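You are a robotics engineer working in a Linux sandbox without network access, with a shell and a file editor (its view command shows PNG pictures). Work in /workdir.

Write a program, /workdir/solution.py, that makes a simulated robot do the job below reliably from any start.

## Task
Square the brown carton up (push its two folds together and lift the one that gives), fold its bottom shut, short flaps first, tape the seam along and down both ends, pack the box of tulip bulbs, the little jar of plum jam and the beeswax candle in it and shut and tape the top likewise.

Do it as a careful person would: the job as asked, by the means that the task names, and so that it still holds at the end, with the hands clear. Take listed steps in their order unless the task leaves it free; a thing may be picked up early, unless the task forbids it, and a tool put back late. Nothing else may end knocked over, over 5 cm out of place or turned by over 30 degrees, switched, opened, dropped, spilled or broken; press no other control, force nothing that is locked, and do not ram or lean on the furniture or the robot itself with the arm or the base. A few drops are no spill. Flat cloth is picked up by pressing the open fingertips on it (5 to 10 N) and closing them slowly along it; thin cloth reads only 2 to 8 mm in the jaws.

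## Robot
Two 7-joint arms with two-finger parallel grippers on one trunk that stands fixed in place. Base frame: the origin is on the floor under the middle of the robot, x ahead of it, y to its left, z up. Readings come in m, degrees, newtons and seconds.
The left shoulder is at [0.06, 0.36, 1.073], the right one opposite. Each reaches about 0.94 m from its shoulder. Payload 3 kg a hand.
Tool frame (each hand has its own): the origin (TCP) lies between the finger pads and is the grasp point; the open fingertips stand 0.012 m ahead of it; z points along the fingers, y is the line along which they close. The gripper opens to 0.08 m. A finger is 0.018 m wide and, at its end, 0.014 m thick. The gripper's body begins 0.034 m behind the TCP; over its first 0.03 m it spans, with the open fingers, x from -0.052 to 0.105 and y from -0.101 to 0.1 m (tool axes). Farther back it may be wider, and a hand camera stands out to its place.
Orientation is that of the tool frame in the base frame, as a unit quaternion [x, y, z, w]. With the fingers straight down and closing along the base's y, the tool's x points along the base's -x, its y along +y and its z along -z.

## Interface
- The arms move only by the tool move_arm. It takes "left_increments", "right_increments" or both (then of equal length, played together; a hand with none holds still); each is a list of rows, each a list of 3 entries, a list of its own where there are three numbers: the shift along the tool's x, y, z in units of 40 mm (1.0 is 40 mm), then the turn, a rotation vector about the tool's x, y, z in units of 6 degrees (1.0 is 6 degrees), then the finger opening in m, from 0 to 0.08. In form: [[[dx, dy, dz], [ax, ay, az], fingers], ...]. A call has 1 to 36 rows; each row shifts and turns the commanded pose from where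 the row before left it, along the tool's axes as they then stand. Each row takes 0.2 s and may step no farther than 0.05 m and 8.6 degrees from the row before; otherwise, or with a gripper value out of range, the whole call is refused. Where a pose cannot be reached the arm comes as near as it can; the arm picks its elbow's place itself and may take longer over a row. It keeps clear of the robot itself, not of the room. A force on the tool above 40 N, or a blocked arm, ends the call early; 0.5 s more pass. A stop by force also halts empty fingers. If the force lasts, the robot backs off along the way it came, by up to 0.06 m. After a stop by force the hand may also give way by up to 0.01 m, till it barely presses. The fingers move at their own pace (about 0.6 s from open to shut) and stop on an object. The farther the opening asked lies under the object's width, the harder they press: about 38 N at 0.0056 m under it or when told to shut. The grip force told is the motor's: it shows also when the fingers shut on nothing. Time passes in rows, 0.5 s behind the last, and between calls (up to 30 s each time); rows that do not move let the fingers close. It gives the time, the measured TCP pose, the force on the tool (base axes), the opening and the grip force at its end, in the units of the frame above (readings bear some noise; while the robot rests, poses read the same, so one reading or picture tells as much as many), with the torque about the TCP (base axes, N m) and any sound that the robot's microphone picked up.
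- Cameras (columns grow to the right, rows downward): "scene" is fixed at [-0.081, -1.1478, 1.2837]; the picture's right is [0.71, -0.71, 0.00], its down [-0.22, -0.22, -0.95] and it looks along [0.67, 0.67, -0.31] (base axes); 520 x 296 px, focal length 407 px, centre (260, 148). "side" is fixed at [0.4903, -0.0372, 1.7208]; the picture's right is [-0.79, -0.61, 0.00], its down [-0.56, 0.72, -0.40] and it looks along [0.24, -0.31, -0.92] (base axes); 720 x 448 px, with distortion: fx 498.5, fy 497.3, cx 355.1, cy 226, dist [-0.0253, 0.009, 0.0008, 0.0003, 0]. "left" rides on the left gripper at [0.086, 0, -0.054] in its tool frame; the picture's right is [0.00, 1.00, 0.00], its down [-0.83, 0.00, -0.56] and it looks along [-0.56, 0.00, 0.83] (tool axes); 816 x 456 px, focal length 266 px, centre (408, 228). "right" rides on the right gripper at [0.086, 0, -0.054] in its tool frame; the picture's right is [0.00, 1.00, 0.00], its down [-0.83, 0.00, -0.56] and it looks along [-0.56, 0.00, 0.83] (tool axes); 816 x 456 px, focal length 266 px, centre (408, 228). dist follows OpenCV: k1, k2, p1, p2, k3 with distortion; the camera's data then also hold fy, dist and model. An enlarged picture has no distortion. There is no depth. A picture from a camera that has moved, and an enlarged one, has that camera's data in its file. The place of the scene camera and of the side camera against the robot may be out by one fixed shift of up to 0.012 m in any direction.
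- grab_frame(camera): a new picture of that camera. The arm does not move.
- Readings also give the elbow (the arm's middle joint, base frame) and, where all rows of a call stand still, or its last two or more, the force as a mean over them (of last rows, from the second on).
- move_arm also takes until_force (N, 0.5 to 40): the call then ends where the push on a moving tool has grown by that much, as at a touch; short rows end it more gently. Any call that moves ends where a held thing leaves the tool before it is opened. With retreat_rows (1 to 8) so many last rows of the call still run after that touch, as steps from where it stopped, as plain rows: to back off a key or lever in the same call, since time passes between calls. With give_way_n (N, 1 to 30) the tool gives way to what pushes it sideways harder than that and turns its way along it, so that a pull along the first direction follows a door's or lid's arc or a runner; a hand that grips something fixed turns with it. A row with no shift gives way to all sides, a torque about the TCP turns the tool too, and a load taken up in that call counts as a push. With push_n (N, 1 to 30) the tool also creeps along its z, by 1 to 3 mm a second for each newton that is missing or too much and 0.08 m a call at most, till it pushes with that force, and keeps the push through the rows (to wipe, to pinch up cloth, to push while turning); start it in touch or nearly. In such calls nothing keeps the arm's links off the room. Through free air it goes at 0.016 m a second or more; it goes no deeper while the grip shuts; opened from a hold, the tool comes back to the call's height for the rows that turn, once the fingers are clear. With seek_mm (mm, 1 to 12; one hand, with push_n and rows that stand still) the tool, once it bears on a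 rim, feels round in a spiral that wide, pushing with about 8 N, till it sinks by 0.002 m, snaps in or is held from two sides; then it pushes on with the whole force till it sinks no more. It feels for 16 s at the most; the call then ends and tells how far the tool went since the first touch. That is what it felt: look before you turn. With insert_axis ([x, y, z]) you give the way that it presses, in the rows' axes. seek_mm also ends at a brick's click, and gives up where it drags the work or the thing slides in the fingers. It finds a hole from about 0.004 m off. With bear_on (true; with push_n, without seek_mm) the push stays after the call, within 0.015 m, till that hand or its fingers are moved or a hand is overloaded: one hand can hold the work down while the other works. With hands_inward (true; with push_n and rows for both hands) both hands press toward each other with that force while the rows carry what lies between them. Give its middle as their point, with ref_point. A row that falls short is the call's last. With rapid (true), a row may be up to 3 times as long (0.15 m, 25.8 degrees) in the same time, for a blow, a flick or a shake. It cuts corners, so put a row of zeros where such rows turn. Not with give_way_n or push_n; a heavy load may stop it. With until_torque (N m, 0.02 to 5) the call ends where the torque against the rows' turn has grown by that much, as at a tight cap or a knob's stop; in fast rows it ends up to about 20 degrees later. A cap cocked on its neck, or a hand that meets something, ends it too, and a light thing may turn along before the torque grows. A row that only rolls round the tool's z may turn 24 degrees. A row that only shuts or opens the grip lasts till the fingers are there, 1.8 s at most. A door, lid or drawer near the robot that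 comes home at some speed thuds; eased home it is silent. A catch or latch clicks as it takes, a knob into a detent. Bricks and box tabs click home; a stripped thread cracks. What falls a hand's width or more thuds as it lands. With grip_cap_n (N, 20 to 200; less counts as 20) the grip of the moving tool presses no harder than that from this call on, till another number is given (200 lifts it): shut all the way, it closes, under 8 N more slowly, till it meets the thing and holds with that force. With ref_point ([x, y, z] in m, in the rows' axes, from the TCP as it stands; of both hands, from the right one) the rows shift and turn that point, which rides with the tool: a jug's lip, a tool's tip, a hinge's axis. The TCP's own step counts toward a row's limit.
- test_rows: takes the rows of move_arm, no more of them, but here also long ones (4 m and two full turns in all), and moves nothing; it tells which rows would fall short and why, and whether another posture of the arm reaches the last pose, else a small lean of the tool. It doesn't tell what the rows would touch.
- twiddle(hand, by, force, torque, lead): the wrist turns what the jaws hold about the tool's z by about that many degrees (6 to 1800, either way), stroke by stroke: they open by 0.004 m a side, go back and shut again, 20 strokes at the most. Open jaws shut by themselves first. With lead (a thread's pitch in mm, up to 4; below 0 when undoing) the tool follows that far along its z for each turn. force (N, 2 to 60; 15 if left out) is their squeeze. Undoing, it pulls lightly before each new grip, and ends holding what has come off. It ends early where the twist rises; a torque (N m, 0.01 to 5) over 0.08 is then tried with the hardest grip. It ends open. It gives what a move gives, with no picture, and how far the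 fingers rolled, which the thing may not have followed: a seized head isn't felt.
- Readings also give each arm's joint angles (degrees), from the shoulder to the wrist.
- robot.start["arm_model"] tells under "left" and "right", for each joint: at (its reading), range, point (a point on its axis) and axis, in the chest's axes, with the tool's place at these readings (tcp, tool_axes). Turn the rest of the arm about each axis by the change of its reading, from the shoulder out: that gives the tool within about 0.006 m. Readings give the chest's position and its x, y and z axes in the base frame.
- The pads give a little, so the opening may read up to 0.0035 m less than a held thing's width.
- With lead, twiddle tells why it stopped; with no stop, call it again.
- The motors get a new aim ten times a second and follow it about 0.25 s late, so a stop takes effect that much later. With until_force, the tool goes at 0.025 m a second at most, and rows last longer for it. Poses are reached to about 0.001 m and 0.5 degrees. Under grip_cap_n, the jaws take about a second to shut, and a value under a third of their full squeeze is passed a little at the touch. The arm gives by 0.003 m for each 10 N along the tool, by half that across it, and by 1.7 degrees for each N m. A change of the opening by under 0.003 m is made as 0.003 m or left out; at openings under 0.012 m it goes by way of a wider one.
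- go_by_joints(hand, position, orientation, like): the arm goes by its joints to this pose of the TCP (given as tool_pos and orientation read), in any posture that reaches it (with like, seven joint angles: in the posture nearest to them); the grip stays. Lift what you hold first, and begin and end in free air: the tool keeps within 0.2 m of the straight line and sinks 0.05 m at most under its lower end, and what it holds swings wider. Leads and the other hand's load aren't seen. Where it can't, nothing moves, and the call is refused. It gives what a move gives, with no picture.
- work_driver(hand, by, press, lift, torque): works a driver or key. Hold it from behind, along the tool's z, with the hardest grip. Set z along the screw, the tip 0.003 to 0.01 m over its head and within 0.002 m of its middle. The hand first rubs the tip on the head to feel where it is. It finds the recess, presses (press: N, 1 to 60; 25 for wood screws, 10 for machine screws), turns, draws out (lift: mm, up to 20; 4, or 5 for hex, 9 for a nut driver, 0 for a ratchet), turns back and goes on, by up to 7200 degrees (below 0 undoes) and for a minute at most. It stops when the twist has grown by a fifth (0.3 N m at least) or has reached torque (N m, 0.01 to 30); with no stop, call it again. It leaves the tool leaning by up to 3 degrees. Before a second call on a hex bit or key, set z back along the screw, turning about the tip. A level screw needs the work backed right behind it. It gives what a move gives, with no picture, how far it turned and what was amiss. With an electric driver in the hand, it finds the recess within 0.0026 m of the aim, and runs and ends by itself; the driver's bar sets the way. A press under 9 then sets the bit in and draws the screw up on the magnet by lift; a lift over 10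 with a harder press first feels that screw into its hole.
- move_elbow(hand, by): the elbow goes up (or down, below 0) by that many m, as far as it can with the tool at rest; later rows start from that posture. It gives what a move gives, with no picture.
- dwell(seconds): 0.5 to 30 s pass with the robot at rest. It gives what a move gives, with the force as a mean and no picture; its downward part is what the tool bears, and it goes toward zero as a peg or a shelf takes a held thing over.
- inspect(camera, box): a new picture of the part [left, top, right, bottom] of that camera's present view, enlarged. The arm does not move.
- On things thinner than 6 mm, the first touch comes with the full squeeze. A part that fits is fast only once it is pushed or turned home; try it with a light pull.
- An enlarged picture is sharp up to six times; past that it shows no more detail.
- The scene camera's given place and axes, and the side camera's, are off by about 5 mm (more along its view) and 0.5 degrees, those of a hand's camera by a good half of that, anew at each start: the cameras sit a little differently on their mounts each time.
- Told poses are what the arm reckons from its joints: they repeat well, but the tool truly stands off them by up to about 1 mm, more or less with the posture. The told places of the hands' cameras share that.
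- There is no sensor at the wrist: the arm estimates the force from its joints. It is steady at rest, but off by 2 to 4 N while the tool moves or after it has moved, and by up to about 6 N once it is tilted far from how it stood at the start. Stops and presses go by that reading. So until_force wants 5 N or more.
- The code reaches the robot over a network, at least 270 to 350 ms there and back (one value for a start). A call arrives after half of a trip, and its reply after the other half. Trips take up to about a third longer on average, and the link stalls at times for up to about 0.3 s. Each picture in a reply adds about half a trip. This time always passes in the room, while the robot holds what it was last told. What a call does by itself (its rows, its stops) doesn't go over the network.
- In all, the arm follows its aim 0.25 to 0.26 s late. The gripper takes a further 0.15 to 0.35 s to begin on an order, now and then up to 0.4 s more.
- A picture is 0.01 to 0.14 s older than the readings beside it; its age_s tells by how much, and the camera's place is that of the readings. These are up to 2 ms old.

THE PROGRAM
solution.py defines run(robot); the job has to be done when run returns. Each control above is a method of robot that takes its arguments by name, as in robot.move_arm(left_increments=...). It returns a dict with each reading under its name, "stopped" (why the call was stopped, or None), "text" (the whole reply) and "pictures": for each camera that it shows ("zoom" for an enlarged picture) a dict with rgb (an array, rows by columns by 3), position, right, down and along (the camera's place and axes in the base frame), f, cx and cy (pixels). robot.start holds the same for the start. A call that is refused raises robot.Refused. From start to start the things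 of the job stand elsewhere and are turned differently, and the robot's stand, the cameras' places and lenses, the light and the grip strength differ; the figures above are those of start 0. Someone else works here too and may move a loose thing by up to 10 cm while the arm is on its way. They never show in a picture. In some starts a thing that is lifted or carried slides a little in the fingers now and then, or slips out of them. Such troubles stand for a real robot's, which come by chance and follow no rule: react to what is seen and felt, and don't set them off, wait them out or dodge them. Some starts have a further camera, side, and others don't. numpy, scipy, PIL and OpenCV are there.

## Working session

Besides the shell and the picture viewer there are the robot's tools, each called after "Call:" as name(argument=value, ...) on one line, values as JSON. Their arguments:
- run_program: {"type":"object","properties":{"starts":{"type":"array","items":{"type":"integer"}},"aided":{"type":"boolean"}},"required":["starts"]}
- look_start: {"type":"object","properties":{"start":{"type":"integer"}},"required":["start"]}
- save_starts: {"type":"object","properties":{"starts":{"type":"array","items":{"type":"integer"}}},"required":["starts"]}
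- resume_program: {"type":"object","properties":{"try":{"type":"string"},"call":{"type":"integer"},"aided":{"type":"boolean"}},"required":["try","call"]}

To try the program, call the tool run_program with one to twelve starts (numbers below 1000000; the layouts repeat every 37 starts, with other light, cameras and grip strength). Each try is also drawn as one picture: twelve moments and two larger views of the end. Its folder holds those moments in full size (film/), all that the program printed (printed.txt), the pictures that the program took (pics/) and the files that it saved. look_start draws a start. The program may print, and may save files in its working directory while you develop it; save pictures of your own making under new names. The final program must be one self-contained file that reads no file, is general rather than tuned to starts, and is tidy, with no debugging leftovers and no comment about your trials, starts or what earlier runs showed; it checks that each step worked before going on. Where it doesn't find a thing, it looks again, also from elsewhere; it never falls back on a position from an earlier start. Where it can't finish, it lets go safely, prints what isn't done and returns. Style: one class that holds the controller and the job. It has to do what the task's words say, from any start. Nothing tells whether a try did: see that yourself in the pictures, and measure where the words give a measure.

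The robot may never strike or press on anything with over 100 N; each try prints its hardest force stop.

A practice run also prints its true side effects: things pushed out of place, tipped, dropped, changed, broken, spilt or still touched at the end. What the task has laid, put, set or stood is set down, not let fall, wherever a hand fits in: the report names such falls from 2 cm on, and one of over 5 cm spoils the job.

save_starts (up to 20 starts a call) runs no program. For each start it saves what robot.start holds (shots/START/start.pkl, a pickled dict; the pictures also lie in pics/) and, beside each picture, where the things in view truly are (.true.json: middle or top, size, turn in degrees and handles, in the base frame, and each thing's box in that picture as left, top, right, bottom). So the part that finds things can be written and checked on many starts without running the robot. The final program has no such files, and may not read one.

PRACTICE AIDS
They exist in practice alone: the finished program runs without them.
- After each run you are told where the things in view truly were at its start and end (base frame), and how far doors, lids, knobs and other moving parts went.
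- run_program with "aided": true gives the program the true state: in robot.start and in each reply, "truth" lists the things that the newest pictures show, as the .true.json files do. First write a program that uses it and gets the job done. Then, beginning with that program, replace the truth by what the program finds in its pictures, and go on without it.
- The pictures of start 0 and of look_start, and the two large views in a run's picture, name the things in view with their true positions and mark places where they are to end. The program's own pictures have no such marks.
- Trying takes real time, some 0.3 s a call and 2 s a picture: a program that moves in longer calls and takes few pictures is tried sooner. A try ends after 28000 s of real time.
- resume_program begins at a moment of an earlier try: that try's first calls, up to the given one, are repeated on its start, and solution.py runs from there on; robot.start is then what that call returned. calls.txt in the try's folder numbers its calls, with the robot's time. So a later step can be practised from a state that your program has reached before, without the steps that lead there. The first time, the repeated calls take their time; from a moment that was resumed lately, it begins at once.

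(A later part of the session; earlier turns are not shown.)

Call:
run_program(starts=[148,149,150,151,152,153,154,155,156,157,158,159])

```text
start 148: the program ran to its end; ended at 1154 s after 414 calls; force stops 0; side effects: none; picture: runs/122_start148/film.png
truly, at the start (base frame, m): brown carton middle [0.69, -0.28, 0.772], turned -90.0 degrees; box of tulip bulbs middle [0.597, -0.059, 0.791], turned 96.0 degrees; brown carton inside top [0.648, -0.28, 0.843], turned -90.0 degrees; little jar of plum jam middle [0.69, -0.595, 0.804], turned -90.0 degrees; beeswax candle middle [0.73, -0.1, 0.797], turned -90.0 degrees; brown carton right bottom flap middle [0.611, -0.45, 0.774], turned to -0.0 degrees (shut 90.0, open 0.0); brown carton back bottom flap middle [0.607, -0.42, 0.781], turned to 0.0 degrees (shut 90.0, open 0.0); brown carton right wall middle [0.69, -0.45, 0.774], turned to 2.0 degrees (shut 90.0, open 0.0); brown carton back wall middle [0.69, -0.42, 0.781], turned to 178.0 degrees (shut 90.0, open 0.0); brown carton front bottom flap middle [0.607, -0.28, 0.772], turned to 0.0 degrees (shut 90.0, open 0.0); light swift arm middle [0.602, -0.525, 0.679], turned -90.0 degrees; brown carton left bottom flap middle [0.611, -0.25, 0.778], turned to 0.0 degrees (shut 90.0, open 0.0); brown carton left wall middle [0.69, -0.25, 0.778], turned to 2.0 degrees (shut 90.0, open 0.0); brown carton back top flap middle [0.774, -0.42, 0.781], turned to 0.0 degrees (shut 90.0, open 0.0); arm rest board middle [0.635, -0.525, 0.66], turned 180.0 degrees
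truly, at the end (base frame, m): brown carton middle [0.616, -0.197, 0.82], turned 165.0 degrees; box of tulip bulbs middle [0.679, -0.134, 0.798], turned -75.0 degrees; brown carton inside top [0.635, -0.128, 0.778], turned 165.0 degrees; little jar of plum jam middle [0.584, -0.076, 0.811], turned 52.0 degrees; beeswax candle middle [0.582, -0.146, 0.804], turned -175.0 degrees; brown carton front top flap middle [0.626, -0.163, 0.868], turned to 90.2 degrees (shut 90.0, open 0.0); light swift arm middle [0.602, -0.525, 0.679], turned -90.0 degrees; brown carton left top flap middle [0.696, -0.145, 0.864], turned to 89.9 degrees (shut 90.0, open 0.0); brown carton right top flap middle [0.568, -0.109, 0.864], turned to 89.9 degrees (shut 90.0, open 0.0); teal tape gun middle [0.73, -0.726, 0.799], turned 0.0 degrees
truly, parts that move: brown carton right bottom flap turns from 90 (shut) to 0 (open) degrees: -0 at the start, -0 to 131 on the way, 89.7 at the end; brown carton back bottom flap turns from 90 (shut) to 0 (open) degrees: 0 at the start, -3.6 to 90.3 on the way, 90 at the end; brown carton right wall turns from 90 (shut) to 0 (open) degrees: 2 at the start, 2 to 135 on the way, 87.5 at the end; brown carton back wall turns from 90 (shut) to 0 (open) degrees: 178 at the start, 45 to 178 on the way, 92.5 at the end; brown carton front bottom flap turns from 90 (shut) to 0 (open) degrees: 0 at the start, -0.4 to 90.5 on the way, 90 at the end; brown carton left bottom flap turns from 90 (shut) to 0 (open) degrees: 0 at the start, 0 to 131.3 on the way, 89.7 at the end; brown carton left wall turns from 90 (shut) to 0 (open) degrees: 2 at the start, 2 to 135 on the way, 87.5 at the end; brown carton back top flap turns from 90 (shut) to 0 (open) degrees: 0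 at the start, -111.8 to 90.3 on the way, 90.2 at the end
Trying to pack the beeswax candle: stopped in row 4 (right hand): the held thing left the tool; the commanded pose is now the measured one

start 149: the program ran to its end; ended at 1161 s after 426 calls; force stops 1, the hardest at 40 N; side effects: none; picture: runs/122_start149/film.png
truly, at the start (base frame, m): brown carton middle [0.708, -0.217, 0.772], turned -102.0 degrees; box of tulip bulbs middle [0.594, -0.022, 0.791], turned 125.0 degrees; brown carton inside top [0.667, -0.208, 0.843], turned -102.0 degrees; little jar of plum jam middle [0.716, -0.522, 0.804], turned -94.0 degrees; beeswax candle middle [0.737, -0.052, 0.797], turned -83.0 degrees; brown carton back bottom flap middle [0.597, -0.336, 0.781], turned to 0.0 degrees (shut 90.0, open 0.0); brown carton right bottom flap middle [0.595, -0.367, 0.774], turned to -0.0 degrees (shut 90.0, open 0.0); brown carton right wall middle [0.673, -0.383, 0.774], turned to 2.0 degrees (shut 90.0, open 0.0); brown carton back wall middle [0.679, -0.353, 0.781], turned to 178.0 degrees (shut 90.0, open 0.0); brown carton front bottom flap middle [0.626, -0.199, 0.772], turned to 0.0 degrees (shut 90.0, open 0.0); brown carton left bottom flap middle [0.636, -0.171, 0.778], turned to 0.0 degrees (shut 90.0, open 0.0); light swift arm middle [0.602, -0.475, 0.679], turned -90.0 degrees
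truly, at the end (base frame, m): brown carton middle [0.613, -0.198, 0.82], turned 165.0 degrees; box of tulip bulbs middle [0.675, -0.135, 0.798], turned 104.0 degrees; brown carton inside top [0.632, -0.129, 0.778], turned 165.0 degrees; little jar of plum jam middle [0.58, -0.081, 0.811], turned 47.0 degrees; beeswax candle middle [0.581, -0.144, 0.804], turned -74.0 degrees; brown carton front top flap middle [0.622, -0.163, 0.868], turned to 90.2 degrees (shut 90.0, open 0.0); light swift arm middle [0.602, -0.475, 0.679], turned -90.0 degrees; brown carton left top flap middle [0.692, -0.147, 0.864], turned to 89.9 degrees (shut 90.0, open 0.0); brown carton right top flap middle [0.565, -0.109, 0.864], turned to 89.9 degrees (shut 90.0, open 0.0)
truly, parts that move: brown carton back bottom flap turns from 90 (shut) to 0 (open) degrees: 0 at the start, -4.4 to 90.3 on the way, 90 at the end; brown carton right bottom flap turns from 90 (shut) to 0 (open) degrees: -0 at the start, -0 to 132.9 on the way, 89.7 at the end; brown carton right wall turns from 90 (shut) to 0 (open) degrees: 2 at the start, 2 to 135 on the way, 87.3 at the end; brown carton back wall turns from 90 (shut) to 0 (open) degrees: 178 at the start, 45 to 178 on the way, 92.7 at the end; brown carton front bottom flap turns from 90 (shut) to 0 (open) degrees: 0 at the start, -0.2 to 90.4 on the way, 90 at the end; brown carton left bottom flap turns from 90 (shut) to 0 (open) degrees: 0 at the start, 0 to 130.9 on the way, 89.7 at the end; brown carton left wall turns from 90 (shut) to 0 (open) degrees: 2 at the start, 2 to 135 on the way, 87.3 at the end; brown carton back top flap turns from 90 (shut) to 0 (open) degrees: 0 at the start, -112.2 to 90.3 on the way, 90.2 at the end
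Trying to square the carton up: stopped in row 6 (right hand): the force on the tool passed its limit at 40 N (the readings are from after the stop); the commanded pose is now the measured one

start 150: the program ran to its end; ended at 1225 s after 433 calls; force stops 1, the hardest at 40 N; side effects: none; picture: runs/122_start150/film.png
truly, at the start (base frame, m): brown carton middle [0.647, -0.246, 0.772], turned -82.0 degrees; box of tulip bulbs middle [0.613, -0.058, 0.791], turned -90.0 degrees; brown carton inside top [0.605, -0.252, 0.843], turned -82.0 degrees; little jar of plum jam middle [0.656, -0.539, 0.804], turned -124.0 degrees; beeswax candle middle [0.707, -0.074, 0.797], turned -84.0 degrees; brown carton back bottom flap middle [0.583, -0.396, 0.781], turned to 0.0 degrees (shut 90.0, open 0.0); brown carton right bottom flap middle [0.592, -0.426, 0.774], turned to -0.0 degrees (shut 90.0, open 0.0); brown carton front bottom flap middle [0.564, -0.258, 0.772], turned to 0.0 degrees (shut 90.0, open 0.0); brown carton back wall middle [0.666, -0.385, 0.781], turned to 178.0 degrees (shut 90.0, open 0.0); brown carton right wall middle [0.671, -0.415, 0.774], turned to 2.0 degrees (shut 90.0, open 0.0); brown carton left bottom flap middle [0.563, -0.228, 0.778], turned to 0.0 degrees (shut 90.0, open 0.0); brown carton left wall middle [0.643, -0.216, 0.778], turned to 2.0 degrees (shut 90.0, open 0.0); brown carton back top flap middle [0.749, -0.373, 0.781], turned to 0.0 degrees (shut 90.0, open 0.0); light swift arm middle [0.602, -0.475, 0.679], turned -90.0 degrees
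truly, at the end (base frame, m): brown carton middle [0.617, -0.204, 0.82], turned 162.0 degrees; box of tulip bulbs middle [0.681, -0.145, 0.798], turned -78.0 degrees; brown carton inside top [0.639, -0.136, 0.778], turned 162.0 degrees; little jar of plum jam middle [0.588, -0.088, 0.811], turned 40.0 degrees; beeswax candle middle [0.589, -0.151, 0.801], turned 98.0 degrees; brown carton front top flap middle [0.628, -0.17, 0.868], turned to 90.2 degrees (shut 90.0, open 0.0); light swift arm middle [0.602, -0.475, 0.679], turned -90.0 degrees; brown carton left top flap middle [0.699, -0.156, 0.864], turned to 89.9 degrees (shut 90.0, open 0.0); brown carton right top flap middle [0.574, -0.114, 0.864], turned to 89.9 degrees (shut 90.0, open 0.0)
truly, parts that move: brown carton back bottom flap turns from 90 (shut) to 0 (open) degrees: 0 at the start, -3.9 to 90.3 on the way, 90 at the end; brown carton right bottom flap turns from 90 (shut) to 0 (open) degrees: -0 at the start, -0 to 129.5 on the way, 89.7 at the end; brown carton front bottom flap turns from 90 (shut) to 0 (open) degrees: 0 at the start, -0.1 to 90.4 on the way, 90 at the end; brown carton back wall turns from 90 (shut) to 0 (open) degrees: 178 at the start, 45 to 178 on the way, 92.1 at the end; brown carton right wall turns from 90 (shut) to 0 (open) degrees: 2 at the start, 2 to 135 on the way, 87.9 at the end; brown carton left bottom flap turns from 90 (shut) to 0 (open) degrees: 0 at the start, 0 to 133.7 on the way, 89.7 at the end; brown carton left wall turns from 90 (shut) to 0 (open) degrees: 2 at the start, 2 to 135 on the way, 87.9 at the end; brown carton back top flap turns from 90 (shut) to 0 (open) degrees: 0 at the start, -111.5 to 90.3 on the way, 90.2 at the end
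Trying to clear the work area: stopped in row 4 (right hand): the held thing left the tool; the commanded pose is now the measured one
Trying to clear the work area: stopped in row 1 (right hand): the force on the tool passed its limit at 40 N (the readings are from after the stop); the commanded pose is now the measured one

start 151: the program ran to its end; ended at 1314 s after 461 calls; force stops 0; side effects: none; picture: runs/122_start151/film.png
truly, at the start (base frame, m): brown carton middle [0.711, -0.308, 0.772], turned -47.0 degrees; box of tulip bulbs middle [0.587, 0.0, 0.791], turned -97.0 degrees; brown carton inside top [0.681, -0.337, 0.843], turned -47.0 degrees; little jar of plum jam middle [0.675, -0.534, 0.804], turned -92.0 degrees; beeswax candle middle [0.702, -0.065, 0.797], turned -111.0 degrees; brown carton left bottom flap middle [0.632, -0.341, 0.778], turned to 0.0 degrees (shut 90.0, open 0.0); brown carton front bottom flap middle [0.65, -0.366, 0.772], turned to 0.0 degrees (shut 90.0, open 0.0); brown carton back bottom flap middle [0.747, -0.467, 0.781], turned to 0.0 degrees (shut 90.0, open 0.0); teal tape gun middle [0.731, -0.666, 0.799], turned 6.0 degrees; brown carton right bottom flap middle [0.77, -0.487, 0.774], turned to -0.0 degrees (shut 90.0, open 0.0); brown carton left wall middle [0.69, -0.286, 0.778], turned to 2.0 degrees (shut 90.0, open 0.0); arm rest board middle [0.635, -0.475, 0.66], turned 180.0 degrees; brown carton left top flap middle [0.749, -0.231, 0.778], turned to 0.0 degrees (shut 90.0, open 0.0); brown carton front top flap middle [0.772, -0.25, 0.772], turned to 0.0 degrees (shut 90.0, open 0.0); brown carton back wall middle [0.807, -0.41, 0.781], turned to 178.0 degrees (shut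 90.0, open 0.0)
truly, at the end (base frame, m): brown carton middle [0.623, -0.201, 0.82], turned 162.0 degrees; box of tulip bulbs middle [0.686, -0.141, 0.798], turned -79.0 degrees; brown carton inside top [0.644, -0.132, 0.778], turned 162.0 degrees; little jar of plum jam middle [0.596, -0.083, 0.811], turned 76.0 degrees; beeswax candle middle [0.589, -0.147, 0.804], turned -133.0 degrees; brown carton front top flap middle [0.633, -0.167, 0.868], turned to 90.2 degrees (shut 90.0, open 0.0); teal tape gun middle [0.73, -0.666, 0.799], turned 5.0 degrees; brown carton left top flap middle [0.704, -0.153, 0.864], turned to 89.9 degrees (shut 90.0, open 0.0); brown carton right top flap middle [0.579, -0.11, 0.864], turned to 89.9 degrees (shut 90.0, open 0.0)
truly, parts that move: brown carton left bottom flap turns from 90 (shut) to 0 (open) degrees: 0 at the start, 0 to 131.2 on the way, 89.7 at the end; brown carton front bottom flap turns from 90 (shut) to 0 (open) degrees: 0 at the start, -0.2 to 90.5 on the way, 90 at the end; brown carton back bottom flap turns from 90 (shut) to 0 (open) degrees: 0 at the start, -4.2 to 90.3 on the way, 90 at the end; brown carton right bottom flap turns from 90 (shut) to 0 (open) degrees: -0 at the start, -0.1 to 131.5 on the way, 89.7 at the end; brown carton left wall turns from 90 (shut) to 0 (open) degrees: 2 at the start, 2 to 135 on the way, 87.3 at the end; brown carton left top flap turns from 90 (shut) to 0 (open) degrees: 0 at the start, -108.3 to 101 on the way, 89.9 at the end; brown carton front top flap turns from 90 (shut) to 0 (open) degrees: 0 at the start, -113.2 to 90.4 on the way, 90.2 at the end; brown carton back wall turns from 90 (shut) to 0 (open) degrees: 178 at the start, 45 to 178 on the way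, 92.7 at the end
Trying to tape the top: stopped in row 27 (right hand): the held thing left the tool; the commanded pose is now the measured one

start 152: the program ran to its end; ended at 1101 s after 404 calls; force stops 0; side effects: none; picture: runs/122_start152/film.png
truly, at the start (base frame, m): brown carton middle [0.643, -0.214, 0.772], turned -83.0 degrees; box of tulip bulbs middle [0.653, -0.019, 0.791], turned -38.0 degrees; brown carton inside top [0.602, -0.219, 0.843], turned -83.0 degrees; little jar of plum jam middle [0.696, -0.525, 0.804], turned -80.0 degrees; beeswax candle middle [0.76, -0.063, 0.797], turned -85.0 degrees; brown carton back bottom flap middle [0.577, -0.363, 0.781], turned to 0.0 degrees (shut 90.0, open 0.0); brown carton front bottom flap middle [0.56, -0.224, 0.772], turned to 0.0 degrees (shut 90.0, open 0.0); brown carton left bottom flap middle [0.56, -0.194, 0.778], turned to 0.0 degrees (shut 90.0, open 0.0); brown carton back wall middle [0.66, -0.353, 0.781], turned to 178.0 degrees (shut 90.0, open 0.0); brown carton left wall middle [0.64, -0.184, 0.778], turned to 2.0 degrees (shut 90.0, open 0.0); brown carton back top flap middle [0.743, -0.343, 0.781], turned to 0.0 degrees (shut 90.0, open 0.0); brown carton front top flap middle [0.727, -0.204, 0.772], turned to 0.0 degrees (shut 90.0, open 0.0); brown carton left top flap middle [0.719, -0.175, 0.778], turned to 0.0 degrees (shut 90.0, open 0.0); arm rest board middle [0.635, -0.475, 0.66], turned 180.0 degrees
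truly, at the end (base frame, m): brown carton middle [0.621, -0.201, 0.82], turned 164.0 degrees; box of tulip bulbs middle [0.684, -0.14, 0.798], turned -77.0 degrees; brown carton inside top [0.641, -0.132, 0.778], turned 164.0 degrees; little jar of plum jam middle [0.591, -0.087, 0.811], turned 60.0 degrees; beeswax candle middle [0.587, -0.146, 0.804], turned 161.0 degrees; brown carton front top flap middle [0.631, -0.166, 0.868], turned to 90.2 degrees (shut 90.0, open 0.0); teal tape gun middle [0.74, -0.674, 0.799], turned 4.0 degrees; brown carton left top flap middle [0.701, -0.151, 0.864], turned to 89.9 degrees (shut 90.0, open 0.0); brown carton right top flap middle [0.575, -0.111, 0.864], turned to 89.9 degrees (shut 90.0, open 0.0)
truly, parts that move: brown carton back bottom flap turns from 90 (shut) to 0 (open) degrees: 0 at the start, -4.7 to 90.3 on the way, 90 at the end; brown carton front bottom flap turns from 90 (shut) to 0 (open) degrees: 0 at the start, -0.1 to 90.5 on the way, 90 at the end; brown carton left bottom flap turns from 90 (shut) to 0 (open) degrees: 0 at the start, 0 to 134.8 on the way, 89.7 at the end; brown carton back wall turns from 90 (shut) to 0 (open) degrees: 178 at the start, 45 to 178 on the way, 92.7 at the end; brown carton left wall turns from 90 (shut) to 0 (open) degrees: 2 at the start, 2 to 135 on the way, 87.3 at the end; brown carton back top flap turns from 90 (shut) to 0 (open) degrees: 0 at the start, -111.9 to 90.3 on the way, 90.2 at the end; brown carton front top flap turns from 90 (shut) to 0 (open) degrees: 0 at the start, -112.3 to 90.4 on the way, 90.2 at the end; brown carton left top flap turns from 90 (shut) to 0 (open) degrees: 0 at the start, -109.7 to 102.2 on the way, 89.9 at the end

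start 153: the program ran to its end; ended at 1154 s after 413 calls; force stops 0; side effects: none; picture: runs/122_start153/film.png
truly, at the start (base frame, m): brown carton middle [0.691, -0.281, 0.772], turned -98.0 degrees; box of tulip bulbs middle [0.613, -0.105, 0.791], turned -45.0 degrees; brown carton inside top [0.649, -0.275, 0.843], turned -98.0 degrees; little jar of plum jam middle [0.685, -0.587, 0.804], turned -74.0 degrees; beeswax candle middle [0.753, -0.065, 0.797], turned -94.0 degrees; brown carton back bottom flap middle [0.589, -0.408, 0.781], turned to 0.0 degrees (shut 90.0, open 0.0); brown carton left bottom flap middle [0.616, -0.24, 0.778], turned to 0.0 degrees (shut 90.0, open 0.0); brown carton back wall middle [0.672, -0.419, 0.781], turned to 178.0 degrees (shut 90.0, open 0.0); brown carton front bottom flap middle [0.608, -0.269, 0.772], turned to 0.0 degrees (shut 90.0, open 0.0); brown carton left wall middle [0.695, -0.251, 0.778], turned to 2.0 degrees (shut 90.0, open 0.0); brown carton left top flap middle [0.774, -0.262, 0.778], turned to 0.0 degrees (shut 90.0, open 0.0); brown carton back top flap middle [0.755, -0.431, 0.781], turned to 0.0 degrees (shut 90.0, open 0.0)
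truly, at the end (base frame, m): brown carton middle [0.616, -0.205, 0.82], turned 163.0 degrees; box of tulip bulbs middle [0.681, -0.145, 0.798], turned -78.0 degrees; brown carton inside top [0.637, -0.136, 0.778], turned 163.0 degrees; little jar of plum jam middle [0.589, -0.092, 0.811], turned 65.0 degrees; beeswax candle middle [0.586, -0.149, 0.804], turned -177.0 degrees; brown carton front top flap middle [0.627, -0.171, 0.868], turned to 90.2 degrees (shut 90.0, open 0.0); brown carton left top flap middle [0.697, -0.156, 0.864], turned to 89.9 degrees (shut 90.0, open 0.0); brown carton right top flap middle [0.572, -0.114, 0.864], turned to 89.9 degrees (shut 90.0, open 0.0); teal tape gun middle [0.714, -0.73, 0.799], turned 1.0 degrees
truly, parts that move: brown carton back bottom flap turns from 90 (shut) to 0 (open) degrees: 0 at the start, -4.7 to 90.3 on the way, 90 at the end; brown carton left bottom flap turns from 90 (shut) to 0 (open) degrees: 0 at the start, 0 to 132.6 on the way, 89.7 at the end; brown carton back wall turns from 90 (shut) to 0 (open) degrees: 178 at the start, 45 to 178 on the way, 92.7 at the end; brown carton front bottom flap turns from 90 (shut) to 0 (open) degrees: 0 at the start, -0.4 to 90.4 on the way, 90 at the end; brown carton left wall turns from 90 (shut) to 0 (open) degrees: 2 at the start, 2 to 135 on the way, 87.3 at the end; brown carton left top flap turns from 90 (shut) to 0 (open) degrees: 0 at the start, -111.1 to 102 on the way, 89.9 at the end; brown carton back top flap turns from 90 (shut) to 0 (open) degrees: 0 at the start, -111.4 to 90.3 on the way, 90.2 at the end; brown carton front top flap turns from 90 (shut) to 0 (open) degrees: 0 at the start, -112.8 to 90.4 on the way, 90.2 at the end

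start 154: the program ran to its end; ended at 1118 s after 401 calls; force stops 0; side effects: none; picture: runs/122_start154/film.png
truly, at the start (base frame, m): brown carton middle [0.744, -0.284, 0.772], turned -67.0 degrees; box of tulip bulbs middle [0.603, -0.077, 0.791], turned 91.0 degrees; brown carton inside top [0.705, -0.301, 0.843], turned -67.0 degrees; little jar of plum jam middle [0.685, -0.591, 0.804], turned -66.0 degrees; beeswax candle middle [0.742, -0.096, 0.797], turned -89.0 degrees; brown carton back bottom flap middle [0.721, -0.446, 0.781], turned to 0.0 degrees (shut 90.0, open 0.0); brown carton left bottom flap middle [0.658, -0.288, 0.778], turned to 0.0 degrees (shut 90.0, open 0.0); brown carton front bottom flap middle [0.666, -0.317, 0.772], turned to 0.0 degrees (shut 90.0, open 0.0); brown carton left wall middle [0.732, -0.257, 0.778], turned to 2.0 degrees (shut 90.0, open 0.0)
truly, at the end (base frame, m): brown carton middle [0.618, -0.2, 0.82], turned 163.0 degrees; box of tulip bulbs middle [0.682, -0.139, 0.798], turned 102.0 degrees; brown carton inside top [0.639, -0.131, 0.778], turned 163.0 degrees; little jar of plum jam middle [0.589, -0.085, 0.811], turned 76.0 degrees; beeswax candle middle [0.586, -0.148, 0.804], turned -111.0 degrees; brown carton front top flap middle [0.629, -0.166, 0.868], turned to 90.2 degrees (shut 90.0, open 0.0); light swift arm middle [0.602, -0.525, 0.679], turned -90.0 degrees; brown carton left top flap middle [0.699, -0.15, 0.864], turned to 89.9 degrees (shut 90.0, open 0.0); teal tape gun middle [0.71, -0.734, 0.799], turned 7.0 degrees; brown carton right top flap middle [0.573, -0.11, 0.864], turned to 89.9 degrees (shut 90.0, open 0.0)
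truly, parts that move: brown carton back bottom flap turns from 90 (shut) to 0 (open) degrees: 0 at the start, -2.5 to 90.3 on the way, 90 at the end; brown carton left bottom flap turns from 90 (shut) to 0 (open) degrees: 0 at the start, 0 to 132.3 on the way, 89.7 at the end; brown carton front bottom flap turns from 90 (shut) to 0 (open) degrees: 0 at the start, -0.5 to 90.4 on the way, 90 at the end; brown carton left wall turns from 90 (shut) to 0 (open) degrees: 2 at the start, 2 to 135 on the way, 87.5 at the end; brown carton right bottom flap turns from 90 (shut) to 0 (open) degrees: -0 at the start, -0 to 131.9 on the way, 89.7 at the end; brown carton back wall turns from 90 (shut) to 0 (open) degrees: 178 at the start, 45 to 178 on the way, 92.5 at the end; brown carton left top flap turns from 90 (shut) to 0 (open) degrees: 0 at the start, -109.6 to 102.8 on the way, 89.9 at the end; brown carton front top flap turns from 90 (shut) to 0 (open) degrees: 0 at the start, -112.5 to 90.4 on the way, 90.2 at the end

start 155: the program ran to its end; ended at 1139 s after 416 calls; force stops 0; side effects: none; picture: runs/122_start155/film.png
truly, at the start (base frame, m): box of tulip bulbs middle [0.586, -0.005, 0.791], turned 79.0 degrees; brown carton inside top [0.695, -0.188, 0.843], turned -119.0 degrees; little jar of plum jam middle [0.677, -0.546, 0.804], turned -84.0 degrees; beeswax candle middle [0.746, -0.04, 0.797], turned -92.0 degrees; brown carton right bottom flap middle [0.579, -0.318, 0.774], turned to -0.0 degrees (shut 90.0, open 0.0); brown carton back bottom flap middle [0.59, -0.29, 0.781], turned to 0.0 degrees (shut 90.0, open 0.0); brown carton back wall middle [0.664, -0.33, 0.781], turned to 178.0 degrees (shut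 90.0, open 0.0); brown carton left bottom flap middle [0.676, -0.143, 0.778], turned to 0.0 degrees (shut 90.0, open 0.0); brown carton front bottom flap middle [0.658, -0.167, 0.772], turned to 0.0 degrees (shut 90.0, open 0.0); brown carton back top flap middle [0.737, -0.371, 0.781], turned to 0.0 degrees (shut 90.0, open 0.0); brown carton left wall middle [0.746, -0.182, 0.778], turned to 2.0 degrees (shut 90.0, open 0.0)
truly, at the end (base frame, m): brown carton middle [0.618, -0.203, 0.82], turned 163.0 degrees; box of tulip bulbs middle [0.683, -0.141, 0.798], turned 102.0 degrees; brown carton inside top [0.639, -0.134, 0.778], turned 163.0 degrees; little jar of plum jam middle [0.591, -0.088, 0.811], turned 86.0 degrees; beeswax candle middle [0.589, -0.148, 0.804], turned -148.0 degrees; brown carton front top flap middle [0.628, -0.169, 0.868], turned to 90.2 degrees (shut 90.0, open 0.0); teal tape gun middle [0.739, -0.676, 0.799], turned 8.0 degrees; brown carton left top flap middle [0.699, -0.155, 0.864], turned to 89.9 degrees (shut 90.0, open 0.0); brown carton right top flap middle [0.573, -0.112, 0.864], turned to 89.9 degrees (shut 90.0, open 0.0)
truly, parts that move: brown carton right bottom flap turns from 90 (shut) to 0 (open) degrees: -0 at the start, -0 to 130.3 on the way, 89.7 at the end; brown carton back bottom flap turns from 90 (shut) to 0 (open) degrees: 0 at the start, -4.6 to 90.3 on the way, 90 at the end; brown carton back wall turns from 90 (shut) to 0 (open) degrees: 178 at the start, 45 to 178 on the way, 92.7 at the end; brown carton left bottom flap turns from 90 (shut) to 0 (open) degrees: 0 at the start, 0 to 132.7 on the way, 89.7 at the end; brown carton front bottom flap turns from 90 (shut) to 0 (open) degrees: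 0 at the start, -0.1 to 90.5 on the way, 90 at the end; brown carton back top flap turns from 90 (shut) to 0 (open) degrees: 0 at the start, -113.6 to 90.3 on the way, 90.2 at the end; brown carton left wall turns from 90 (shut) to 0 (open) degrees: 2 at the start, 2 to 135 on the way, 87.3 at the end; brown carton right wall turns from 90 (shut) to 0 (open) degrees: 2 at the start, 2 to 135 on the way, 87.3 at the end

start 156: the program ran to its end; ended at 1100 s after 405 calls; force stops 0; side effects: none; picture: runs/122_start156/film.png
truly, at the start (base frame, m): box of tulip bulbs middle [0.595, 0.016, 0.791], turned -40.0 degrees; brown carton inside top [0.693, -0.2, 0.843], turned -94.0 degrees; little jar of plum jam middle [0.69, -0.545, 0.804], turned -90.0 degrees; beeswax candle middle [0.73, -0.05, 0.797], turned -90.0 degrees; brown carton back bottom flap middle [0.642, -0.337, 0.781], turned to 0.0 degrees (shut 90.0, open 0.0); brown carton right bottom flap middle [0.644, -0.367, 0.774], turned to -0.0 degrees (shut 90.0, open 0.0); brown carton front bottom flap middle [0.651, -0.197, 0.772], turned to 0.0 degrees (shut 90.0, open 0.0); brown carton back wall middle [0.726, -0.342, 0.781], turned to 178.0 degrees (shut 90.0, open 0.0); brown carton right wall middle [0.723, -0.372, 0.774], turned to 2.0 degrees (shut 90.0, open 0.0); brown carton left bottom flap middle [0.657, -0.167, 0.778], turned to 0.0 degrees (shut 90.0, open 0.0); brown carton left wall middle [0.737, -0.173, 0.778], turned to 2.0 degrees (shut 90.0, open 0.0); brown carton right top flap middle [0.803, -0.378, 0.774], turned to -0.0 degrees (shut 90.0, open 0.0); brown carton back top flap middle [0.809, -0.348, 0.781], turned to 0.0 degrees (shut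 90.0, open 0.0)
truly, at the end (base frame, m): brown carton middle [0.617, -0.198, 0.82], turned 163.0 degrees; box of tulip bulbs middle [0.68, -0.139, 0.798], turned -78.0 degrees; brown carton inside top [0.638, -0.129, 0.778], turned 163.0 degrees; little jar of plum jam middle [0.59, -0.08, 0.811], turned 49.0 degrees; beeswax candle middle [0.585, -0.143, 0.804], turned -85.0 degrees; brown carton front top flap middle [0.627, -0.164, 0.868], turned to 90.2 degrees (shut 90.0, open 0.0); teal tape gun middle [0.733, -0.674, 0.799], turned 0.0 degrees; brown carton left top flap middle [0.698, -0.15, 0.864], turned to 89.9 degrees (shut 90.0, open 0.0); brown carton right top flap middle [0.572, -0.107, 0.864], turned to 89.9 degrees (shut 90.0, open 0.0)
truly, parts that move: brown carton back bottom flap turns from 90 (shut) to 0 (open) degrees: 0 at the start, -3.6 to 90.3 on the way, 90 at the end; brown carton right bottom flap turns from 90 (shut) to 0 (open) degrees: -0 at the start, -0 to 133.8 on the way, 89.7 at the end; brown carton front bottom flap turns from 90 (shut) to 0 (open) degrees: 0 at the start, 0 to 90.4 on the way, 90 at the end; brown carton back wall turns from 90 (shut) to 0 (open) degrees: 178 at the start, 45 to 178 on the way, 92.7 at the end; brown carton right wall turns from 90 (shut) to 0 (open) degrees: 2 at the start, 2 to 135 on the way, 87.3 at the end; brown carton left bottom flap turns from 90 (shut) to 0 (open) degrees: 0 at the start, 0 to 128.8 on the way, 89.7 at the end; brown carton left wall turns from 90 (shut) to 0 (open) degrees: 2 at the start, 2 to 135 on the way, 87.3 at the end; brown carton right top flap turns from 90 (shut) to 0 (open) degrees: -0 at the start, -108.7 to 99.2 on the way, 89.9 at the end

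start 157: the program ran to its end; ended at 1122 s after 404 calls; force stops 0; side effects: none; picture: runs/122_start157/film.png
truly, at the start (base frame, m): brown carton middle [0.7, -0.274, 0.772], turned -47.0 degrees; box of tulip bulbs middle [0.602, -0.037, 0.791], turned 90.0 degrees; brown carton inside top [0.669, -0.303, 0.843], turned -47.0 degrees; little jar of plum jam middle [0.661, -0.521, 0.804], turned -83.0 degrees; beeswax candle middle [0.74, -0.017, 0.797], turned -112.0 degrees; brown carton left top flap middle [0.737, -0.198, 0.778], turned to 0.0 degrees (shut 90.0, open 0.0); brown carton front top flap middle [0.761, -0.217, 0.772], turned to 0.0 degrees (shut 90.0, open 0.0); brown carton left wall middle [0.679, -0.252, 0.778], turned to 2.0 degrees (shut 90.0, open 0.0); brown carton left bottom flap middle [0.621, -0.307, 0.778], turned to 0.0 degrees (shut 90.0, open 0.0); brown carton front bottom flap middle [0.639, -0.332, 0.772], turned to 0.0 degrees (shut 90.0, open 0.0); checked napkin middle [0.969, 0.066, 0.807], its own corners [[1.05, -0.029, 0.783], [0.895, 0.105, 0.775], [1.008, 0.147, 0.775], [1.03, 0.123, 0.775]], 23% lying open; brown carton back bottom flap middle [0.735, -0.434, 0.781], turned to 0.0 degrees (shut 90.0, open 0.0); light swift arm middle [0.602, -0.475, 0.679], turned -90.0 degrees; brown carton right bottom flap middle [0.759, -0.453, 0.774], turned to -0.0 degrees (shut 90.0, open 0.0); linen tray middle [0.99, 0.065, 0.781], turned -90.0 degrees; brown carton back top flap middle [0.857, -0.318, 0.781], turned to 0.0 degrees (shut 90.0, open 0.0)
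truly, at the end (base frame, m): brown carton middle [0.619, -0.203, 0.82], turned 164.0 degrees; box of tulip bulbs middle [0.682, -0.141, 0.798], turned 103.0 degrees; brown carton inside top [0.639, -0.134, 0.778], turned 164.0 degrees; little jar of plum jam middle [0.589, -0.089, 0.811], turned 59.0 degrees; beeswax candle middle [0.588, -0.15, 0.804], turned 76.0 degrees; brown carton front top flap middle [0.629, -0.169, 0.868], turned to 90.2 degrees (shut 90.0, open 0.0); light swift arm middle [0.602, -0.475, 0.679], turned -90.0 degrees; brown carton left top flap middle [0.699, -0.153, 0.864], turned to 89.9 degrees (shut 90.0, open 0.0); brown carton right top flap middle [0.573, -0.113, 0.864], turned to 89.9 degrees (shut 90.0, open 0.0)
truly, parts that move: brown carton left top flap turns from 90 (shut) to 0 (open) degrees: 0 at the start, -109.6 to 103.1 on the way, 89.9 at the end; brown carton front top flap turns from 90 (shut) to 0 (open) degrees: 0 at the start, -112.6 to 90.4 on the way, 90.2 at the end; brown carton left wall turns from 90 (shut) to 0 (open) degrees: 2 at the start, 2 to 135 on the way, 87.4 at the end; brown carton left bottom flap turns from 90 (shut) to 0 (open) degrees: 0 at the start, 0 to 133.3 on the way, 89.7 at the end; brown carton front bottom flap turns from 90 (shut) to 0 (open) degrees: 0 at the start, -0.3 to 90.5 on the way, 90 at the end; brown carton back bottom flap turns from 90 (shut) to 0 (open) degrees: 0 at the start, -3.2 to 90.3 on the way, 90 at the end; brown carton right bottom flap turns from 90 (shut) to 0 (open) degrees: -0 at the start, -0.1 to 130.6 on the way, 89.7 at the end; brown carton back top flap turns from 90 (shut) to 0 (open) degrees: 0 at the start, -112.7 to 90.3 on the way, 90.2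 at the end

start 158: the program ran to its end; ended at 1157 s after 414 calls; force stops 0; side effects: none; picture: runs/122_start158/film.png
truly, at the start (base frame, m): brown carton middle [0.728, -0.247, 0.772], turned -77.0 degrees; box of tulip bulbs middle [0.627, -0.031, 0.791], turned -49.0 degrees; brown carton inside top [0.687, -0.257, 0.843], turned -77.0 degrees; little jar of plum jam middle [0.653, -0.547, 0.804], turned -86.0 degrees; beeswax candle middle [0.737, -0.074, 0.797], turned -105.0 degrees; brown carton front bottom flap middle [0.646, -0.266, 0.772], turned to 0.0 degrees (shut 90.0, open 0.0); brown carton left bottom flap middle [0.643, -0.236, 0.778], turned to 0.0 degrees (shut 90.0, open 0.0); brown carton back bottom flap middle [0.678, -0.403, 0.781], turned to 0.0 degrees (shut 90.0, open 0.0); brown carton right bottom flap middle [0.689, -0.431, 0.774], turned to -0.0 degrees (shut 90.0, open 0.0); brown carton left wall middle [0.721, -0.218, 0.778], turned to 2.0 degrees (shut 90.0, open 0.0)
truly, at the end (base frame, m): brown carton middle [0.616, -0.198, 0.82], turned 166.0 degrees; box of tulip bulbs middle [0.677, -0.134, 0.798], turned 104.0 degrees; brown carton inside top [0.634, -0.128, 0.778], turned 166.0 degrees; little jar of plum jam middle [0.583, -0.083, 0.811], turned 85.0 degrees; beeswax candle middle [0.585, -0.144, 0.804], turned -126.0 degrees; brown carton front top flap middle [0.625, -0.163, 0.868], turned to 90.2 degrees (shut 90.0, open 0.0); teal tape gun middle [0.762, -0.657, 0.799], turned -1.0 degrees; brown carton right top flap middle [0.567, -0.11, 0.864], turned to 89.9 degrees (shut 90.0, open 0.0); brown carton left top flap middle [0.695, -0.145, 0.864], turned to 89.9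 degrees (shut 90.0, open 0.0)
truly, parts that move: brown carton front bottom flap turns from 90 (shut) to 0 (open) degrees: 0 at the start, -0.2 to 90.5 on the way, 90 at the end; brown carton left bottom flap turns from 90 (shut) to 0 (open) degrees: 0 at the start, 0 to 131.2 on the way, 89.7 at the end; brown carton back bottom flap turns from 90 (shut) to 0 (open) degrees: 0 at the start, -3.8 to 90.3 on the way, 90 at the end; brown carton right bottom flap turns from 90 (shut) to 0 (open) degrees: -0 at the start, -0 to 132.8 on the way, 89.7 at the end; brown carton left wall turns from 90 (shut) to 0 (open) degrees: 2 at the start, 2 to 135 on the way, 87.4 at the end; brown carton right wall turns from 90 (shut) to 0 (open) degrees: 2 at the start, 2 to 135 on the way, 87.4 at the end; brown carton back wall turns from 90 (shut) to 0 (open) degrees: 178 at the start, 45 to 178 on the way, 92.6 at the end; brown carton left top flap turns from 90 (shut) to 0 (open) degrees: 0 at the start, -109.4 to 101.3 on the way, 89.9 at the end

start 159: the program ran to its end; ended at 1841 s after 491 calls; force stops 0; side effects: none; picture: runs/122_start159/film.png
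truly, at the start (base frame, m): brown carton middle [0.708, -0.273, 0.772], turned -93.0 degrees; box of tulip bulbs middle [0.635, -0.053, 0.791], turned -28.0 degrees; brown carton inside top [0.666, -0.271, 0.843], turned -93.0 degrees; little jar of plum jam middle [0.72, -0.545, 0.804], turned -97.0 degrees; beeswax candle middle [0.732, -0.015, 0.797], turned -87.0 degrees; brown carton back bottom flap middle [0.616, -0.408, 0.781], turned to 0.0 degrees (shut 90.0, open 0.0); brown carton right bottom flap middle [0.619, -0.438, 0.774], turned to -0.0 degrees (shut 90.0, open 0.0); brown carton back wall middle [0.7, -0.413, 0.781], turned to 178.0 degrees (shut 90.0, open 0.0); brown carton front bottom flap middle [0.625, -0.268, 0.772], turned to 0.0 degrees (shut 90.0, open 0.0); brown carton left bottom flap middle [0.63, -0.238, 0.778], turned to 0.0 degrees (shut 90.0, open 0.0); brown carton back top flap middle [0.784, -0.418, 0.781], turned to 0.0 degrees (shut 90.0, open 0.0); brown carton left wall middle [0.71, -0.243, 0.778], turned to 2.0 degrees (shut 90.0, open 0.0)
truly, at the end (base frame, m): brown carton middle [0.613, -0.206, 0.82], turned 162.0 degrees; box of tulip bulbs middle [0.681, -0.147, 0.798], turned -79.0 degrees; brown carton inside top [0.636, -0.138, 0.778], turned 162.0 degrees; little jar of plum jam middle [0.586, -0.086, 0.811], turned 94.0 degrees; beeswax candle middle [0.581, -0.151, 0.804], turned 158.0 degrees; brown carton front top flap middle [0.621, -0.183, 0.894], turned to 43.5 degrees (shut 90.0, open 0.0); teal tape gun middle [0.734, -0.337, 0.799], turned -120.0 degrees; brown carton left top flap middle [0.695, -0.159, 0.865], turned to 88.4 degrees (shut 90.0, open 0.0); brown carton right top flap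 middle [0.571, -0.114, 0.865], turned to 88.5 degrees (shut 90.0, open 0.0)
truly, parts that move: brown carton back bottom flap turns from 90 (shut) to 0 (open) degrees: 0 at the start, -3.6 to 90.3 on the way, 90 at the end; brown carton right bottom flap turns from 90 (shut) to 0 (open) degrees: -0 at the start, -0 to 133.2 on the way, 89.7 at the end; brown carton back wall turns from 90 (shut) to 0 (open) degrees: 178 at the start, 45 to 178 on the way, 92.7 at the end; brown carton front bottom flap turns from 90 (shut) to 0 (open) degrees: 0 at the start, -0.2 to 90.5 on the way, 90 at the end; brown carton left bottom flap turns from 90 (shut) to 0 (open) degrees: 0 at the start, 0 to 131.9 on the way, 89.7 at the end; brown carton back top flap turns from 90 (shut) to 0 (open) degrees: 0 at the start, -111.3 to 90 on the way, 44.3 at the end; brown carton left wall turns from 90 (shut) to 0 (open) degrees: 2 at the start, 2 to 135 on the way, 87.3 at the end; brown carton left top flap turns from 90 (shut) to 0 (open) degrees: 0 at the start, -106.6 to 103.2 on the way, 88.4 at the end
Trying to tape the top: stopped in row 18 (right hand): the held thing left the tool; the commanded pose is now the measured one
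Trying to tape the top: could not find the tape gun
Trying to tape the top: could not find the tape gun
Trying to tape the top: could not find the tape gun
Trying to tape the top: could not find the tape gun
Trying to tape the top: could not find the tape gun
Not done: tape the top, put the tape gun back
```

```bash
cd /workdir; sed -n '/def survey/,/def still_there/p' src/c_vision.py; ls runs/122_start159/pics | grep png | tail -40 | tr '\n' ' '; cat src/c_vision.py | grep -n "def "
```

```text
    def survey(self):
        """Looks the table over, from further places as long as something is missing."""
        missing = [name for name in (GUN, TULIPS, CANDLE, JAR) if name not in self.packed] + [CARTON] * (self.rim is None)
        self.rise(0.3)
        for x, left_y, right_y, pitch in ((0.55, -0.03, -0.52, 0), (0.70, -0.08, -0.42, -20), (0.62, 0.10, -0.64, 12)):
            self.travel(*[(np.array([x, y, TABLE + 0.33]), leaning(heading(0), pitch, heading(180)), OPEN) for y in (left_y, right_y)])
            if self.middle is None:
                for hand in HANDS:
                    self.calibrate(hand)
            missing = self.find_all([self.look(hand) for hand in HANDS], missing)
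            if not missing:
                break
        self.travel(left=self.rest_pose("left"))
        for name in set(missing) & set(self.things):
            self.go_over(name)
            missing = self.find_all([self.look("right")], missing)
        if missing == [self.grasp[0]] and self.in_carton(missing[0]):
            self.stow(missing.pop())
        if missing:
            raise RuntimeError("could not find the " + " and the ".join(missing))

    def in_carton(self, name):
        """Whether a good that slipped from the fingers lies in the open carton."""
        if self.rim != RIM_UPRIGHT or name == GUN:
            return False
        self.view_carton()
        feet = TABLE_TOP[block_distance(TABLE_TOP, self.middle, self.yaw, (HALF_A - 0.02, HALF_N - 0.02, 0, 1)) < 0]
        return self.fit_thing(name, self.views, feet, FLOOR, carton_boxes(self.carton_values(), self.rim)) is not None

    def tape_shares(self, views):
        """How well the tape's two edges show on each half of the seam and down each end."""
        top, shares = self.middle + UP * (self.rim + CARD), []
        boxes = carton_boxes(self.carton_values(), self.rim)[4:8]
        for out in (self.a, -self.a):
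            corner = top + out * (HALF_A + CARD)
            for way in ([top, top + out * (HALF_A - 0.005)], [corner - UP * 0.012, corner - UP * 0.036]):
                lines = np.array([np.add(way, self.n * side * TAPE / 2) for side in (1, -1)])
                shifts = np.outer(np.arange(-0.018, 0.0181, 0.0005), self.n)[:, None, None]
                found, length = sum(support(view, view.fine, cut(lines, seen_pieces(view.eye, lines, boxes)) + shifts) for view in views)
                shares.append((found / (length + 1)).max())
        return shares
439_left.png 440_right.png 443_left.png 444_right.png 449_right.png 457_left.png 458_right.png 461_left.png 462_right.png 465_right.png 474_left.png 475_right.png 478_left.png 479_right.png 482_right.png 491_left.png 492_right.png 494_left.png 495_right.png 497_left.png 498_right.png 502_right.png 507_left.png 508_right.png 511_left.png 512_right.png 514_left.png 515_right.png 518_left.png 519_right.png 522_right.png 527_left.png 528_right.png 531_left.png 532_right.png 535_left.png 536_right.png 538_left.png 539_right.png 542_right.png 4:    def look(self, hand, fingers=False):
13:    def calibrate(self, hand):
18:        def figure(shift, eye):
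28:    def shape(self, name):
31:    def fit_thing(self, name, views, feet, floor=0.0, hiding=()):
64:    def note_thing(self, name, fit):
75:    def free_table(self, *missing):
79:    def fit_near(self, name):
83:    def find_thing(self, name):
90:    def go_over(self, name):
96:    def still_there(self, name):
100:    def carton_figure(self, values, eye):
104:    def carton_values(self):
107:    def fit_carton(self, views, guesses, bent):
109:        def refined(values):
128:    def find_carton(self, hands, bent=False):
135:    def find_lying(self, views):
143:    def find_all(self, views, missing):
155:    def survey(self):
176:    def in_carton(self, name):
184:    def tape_shares(self, views):
```

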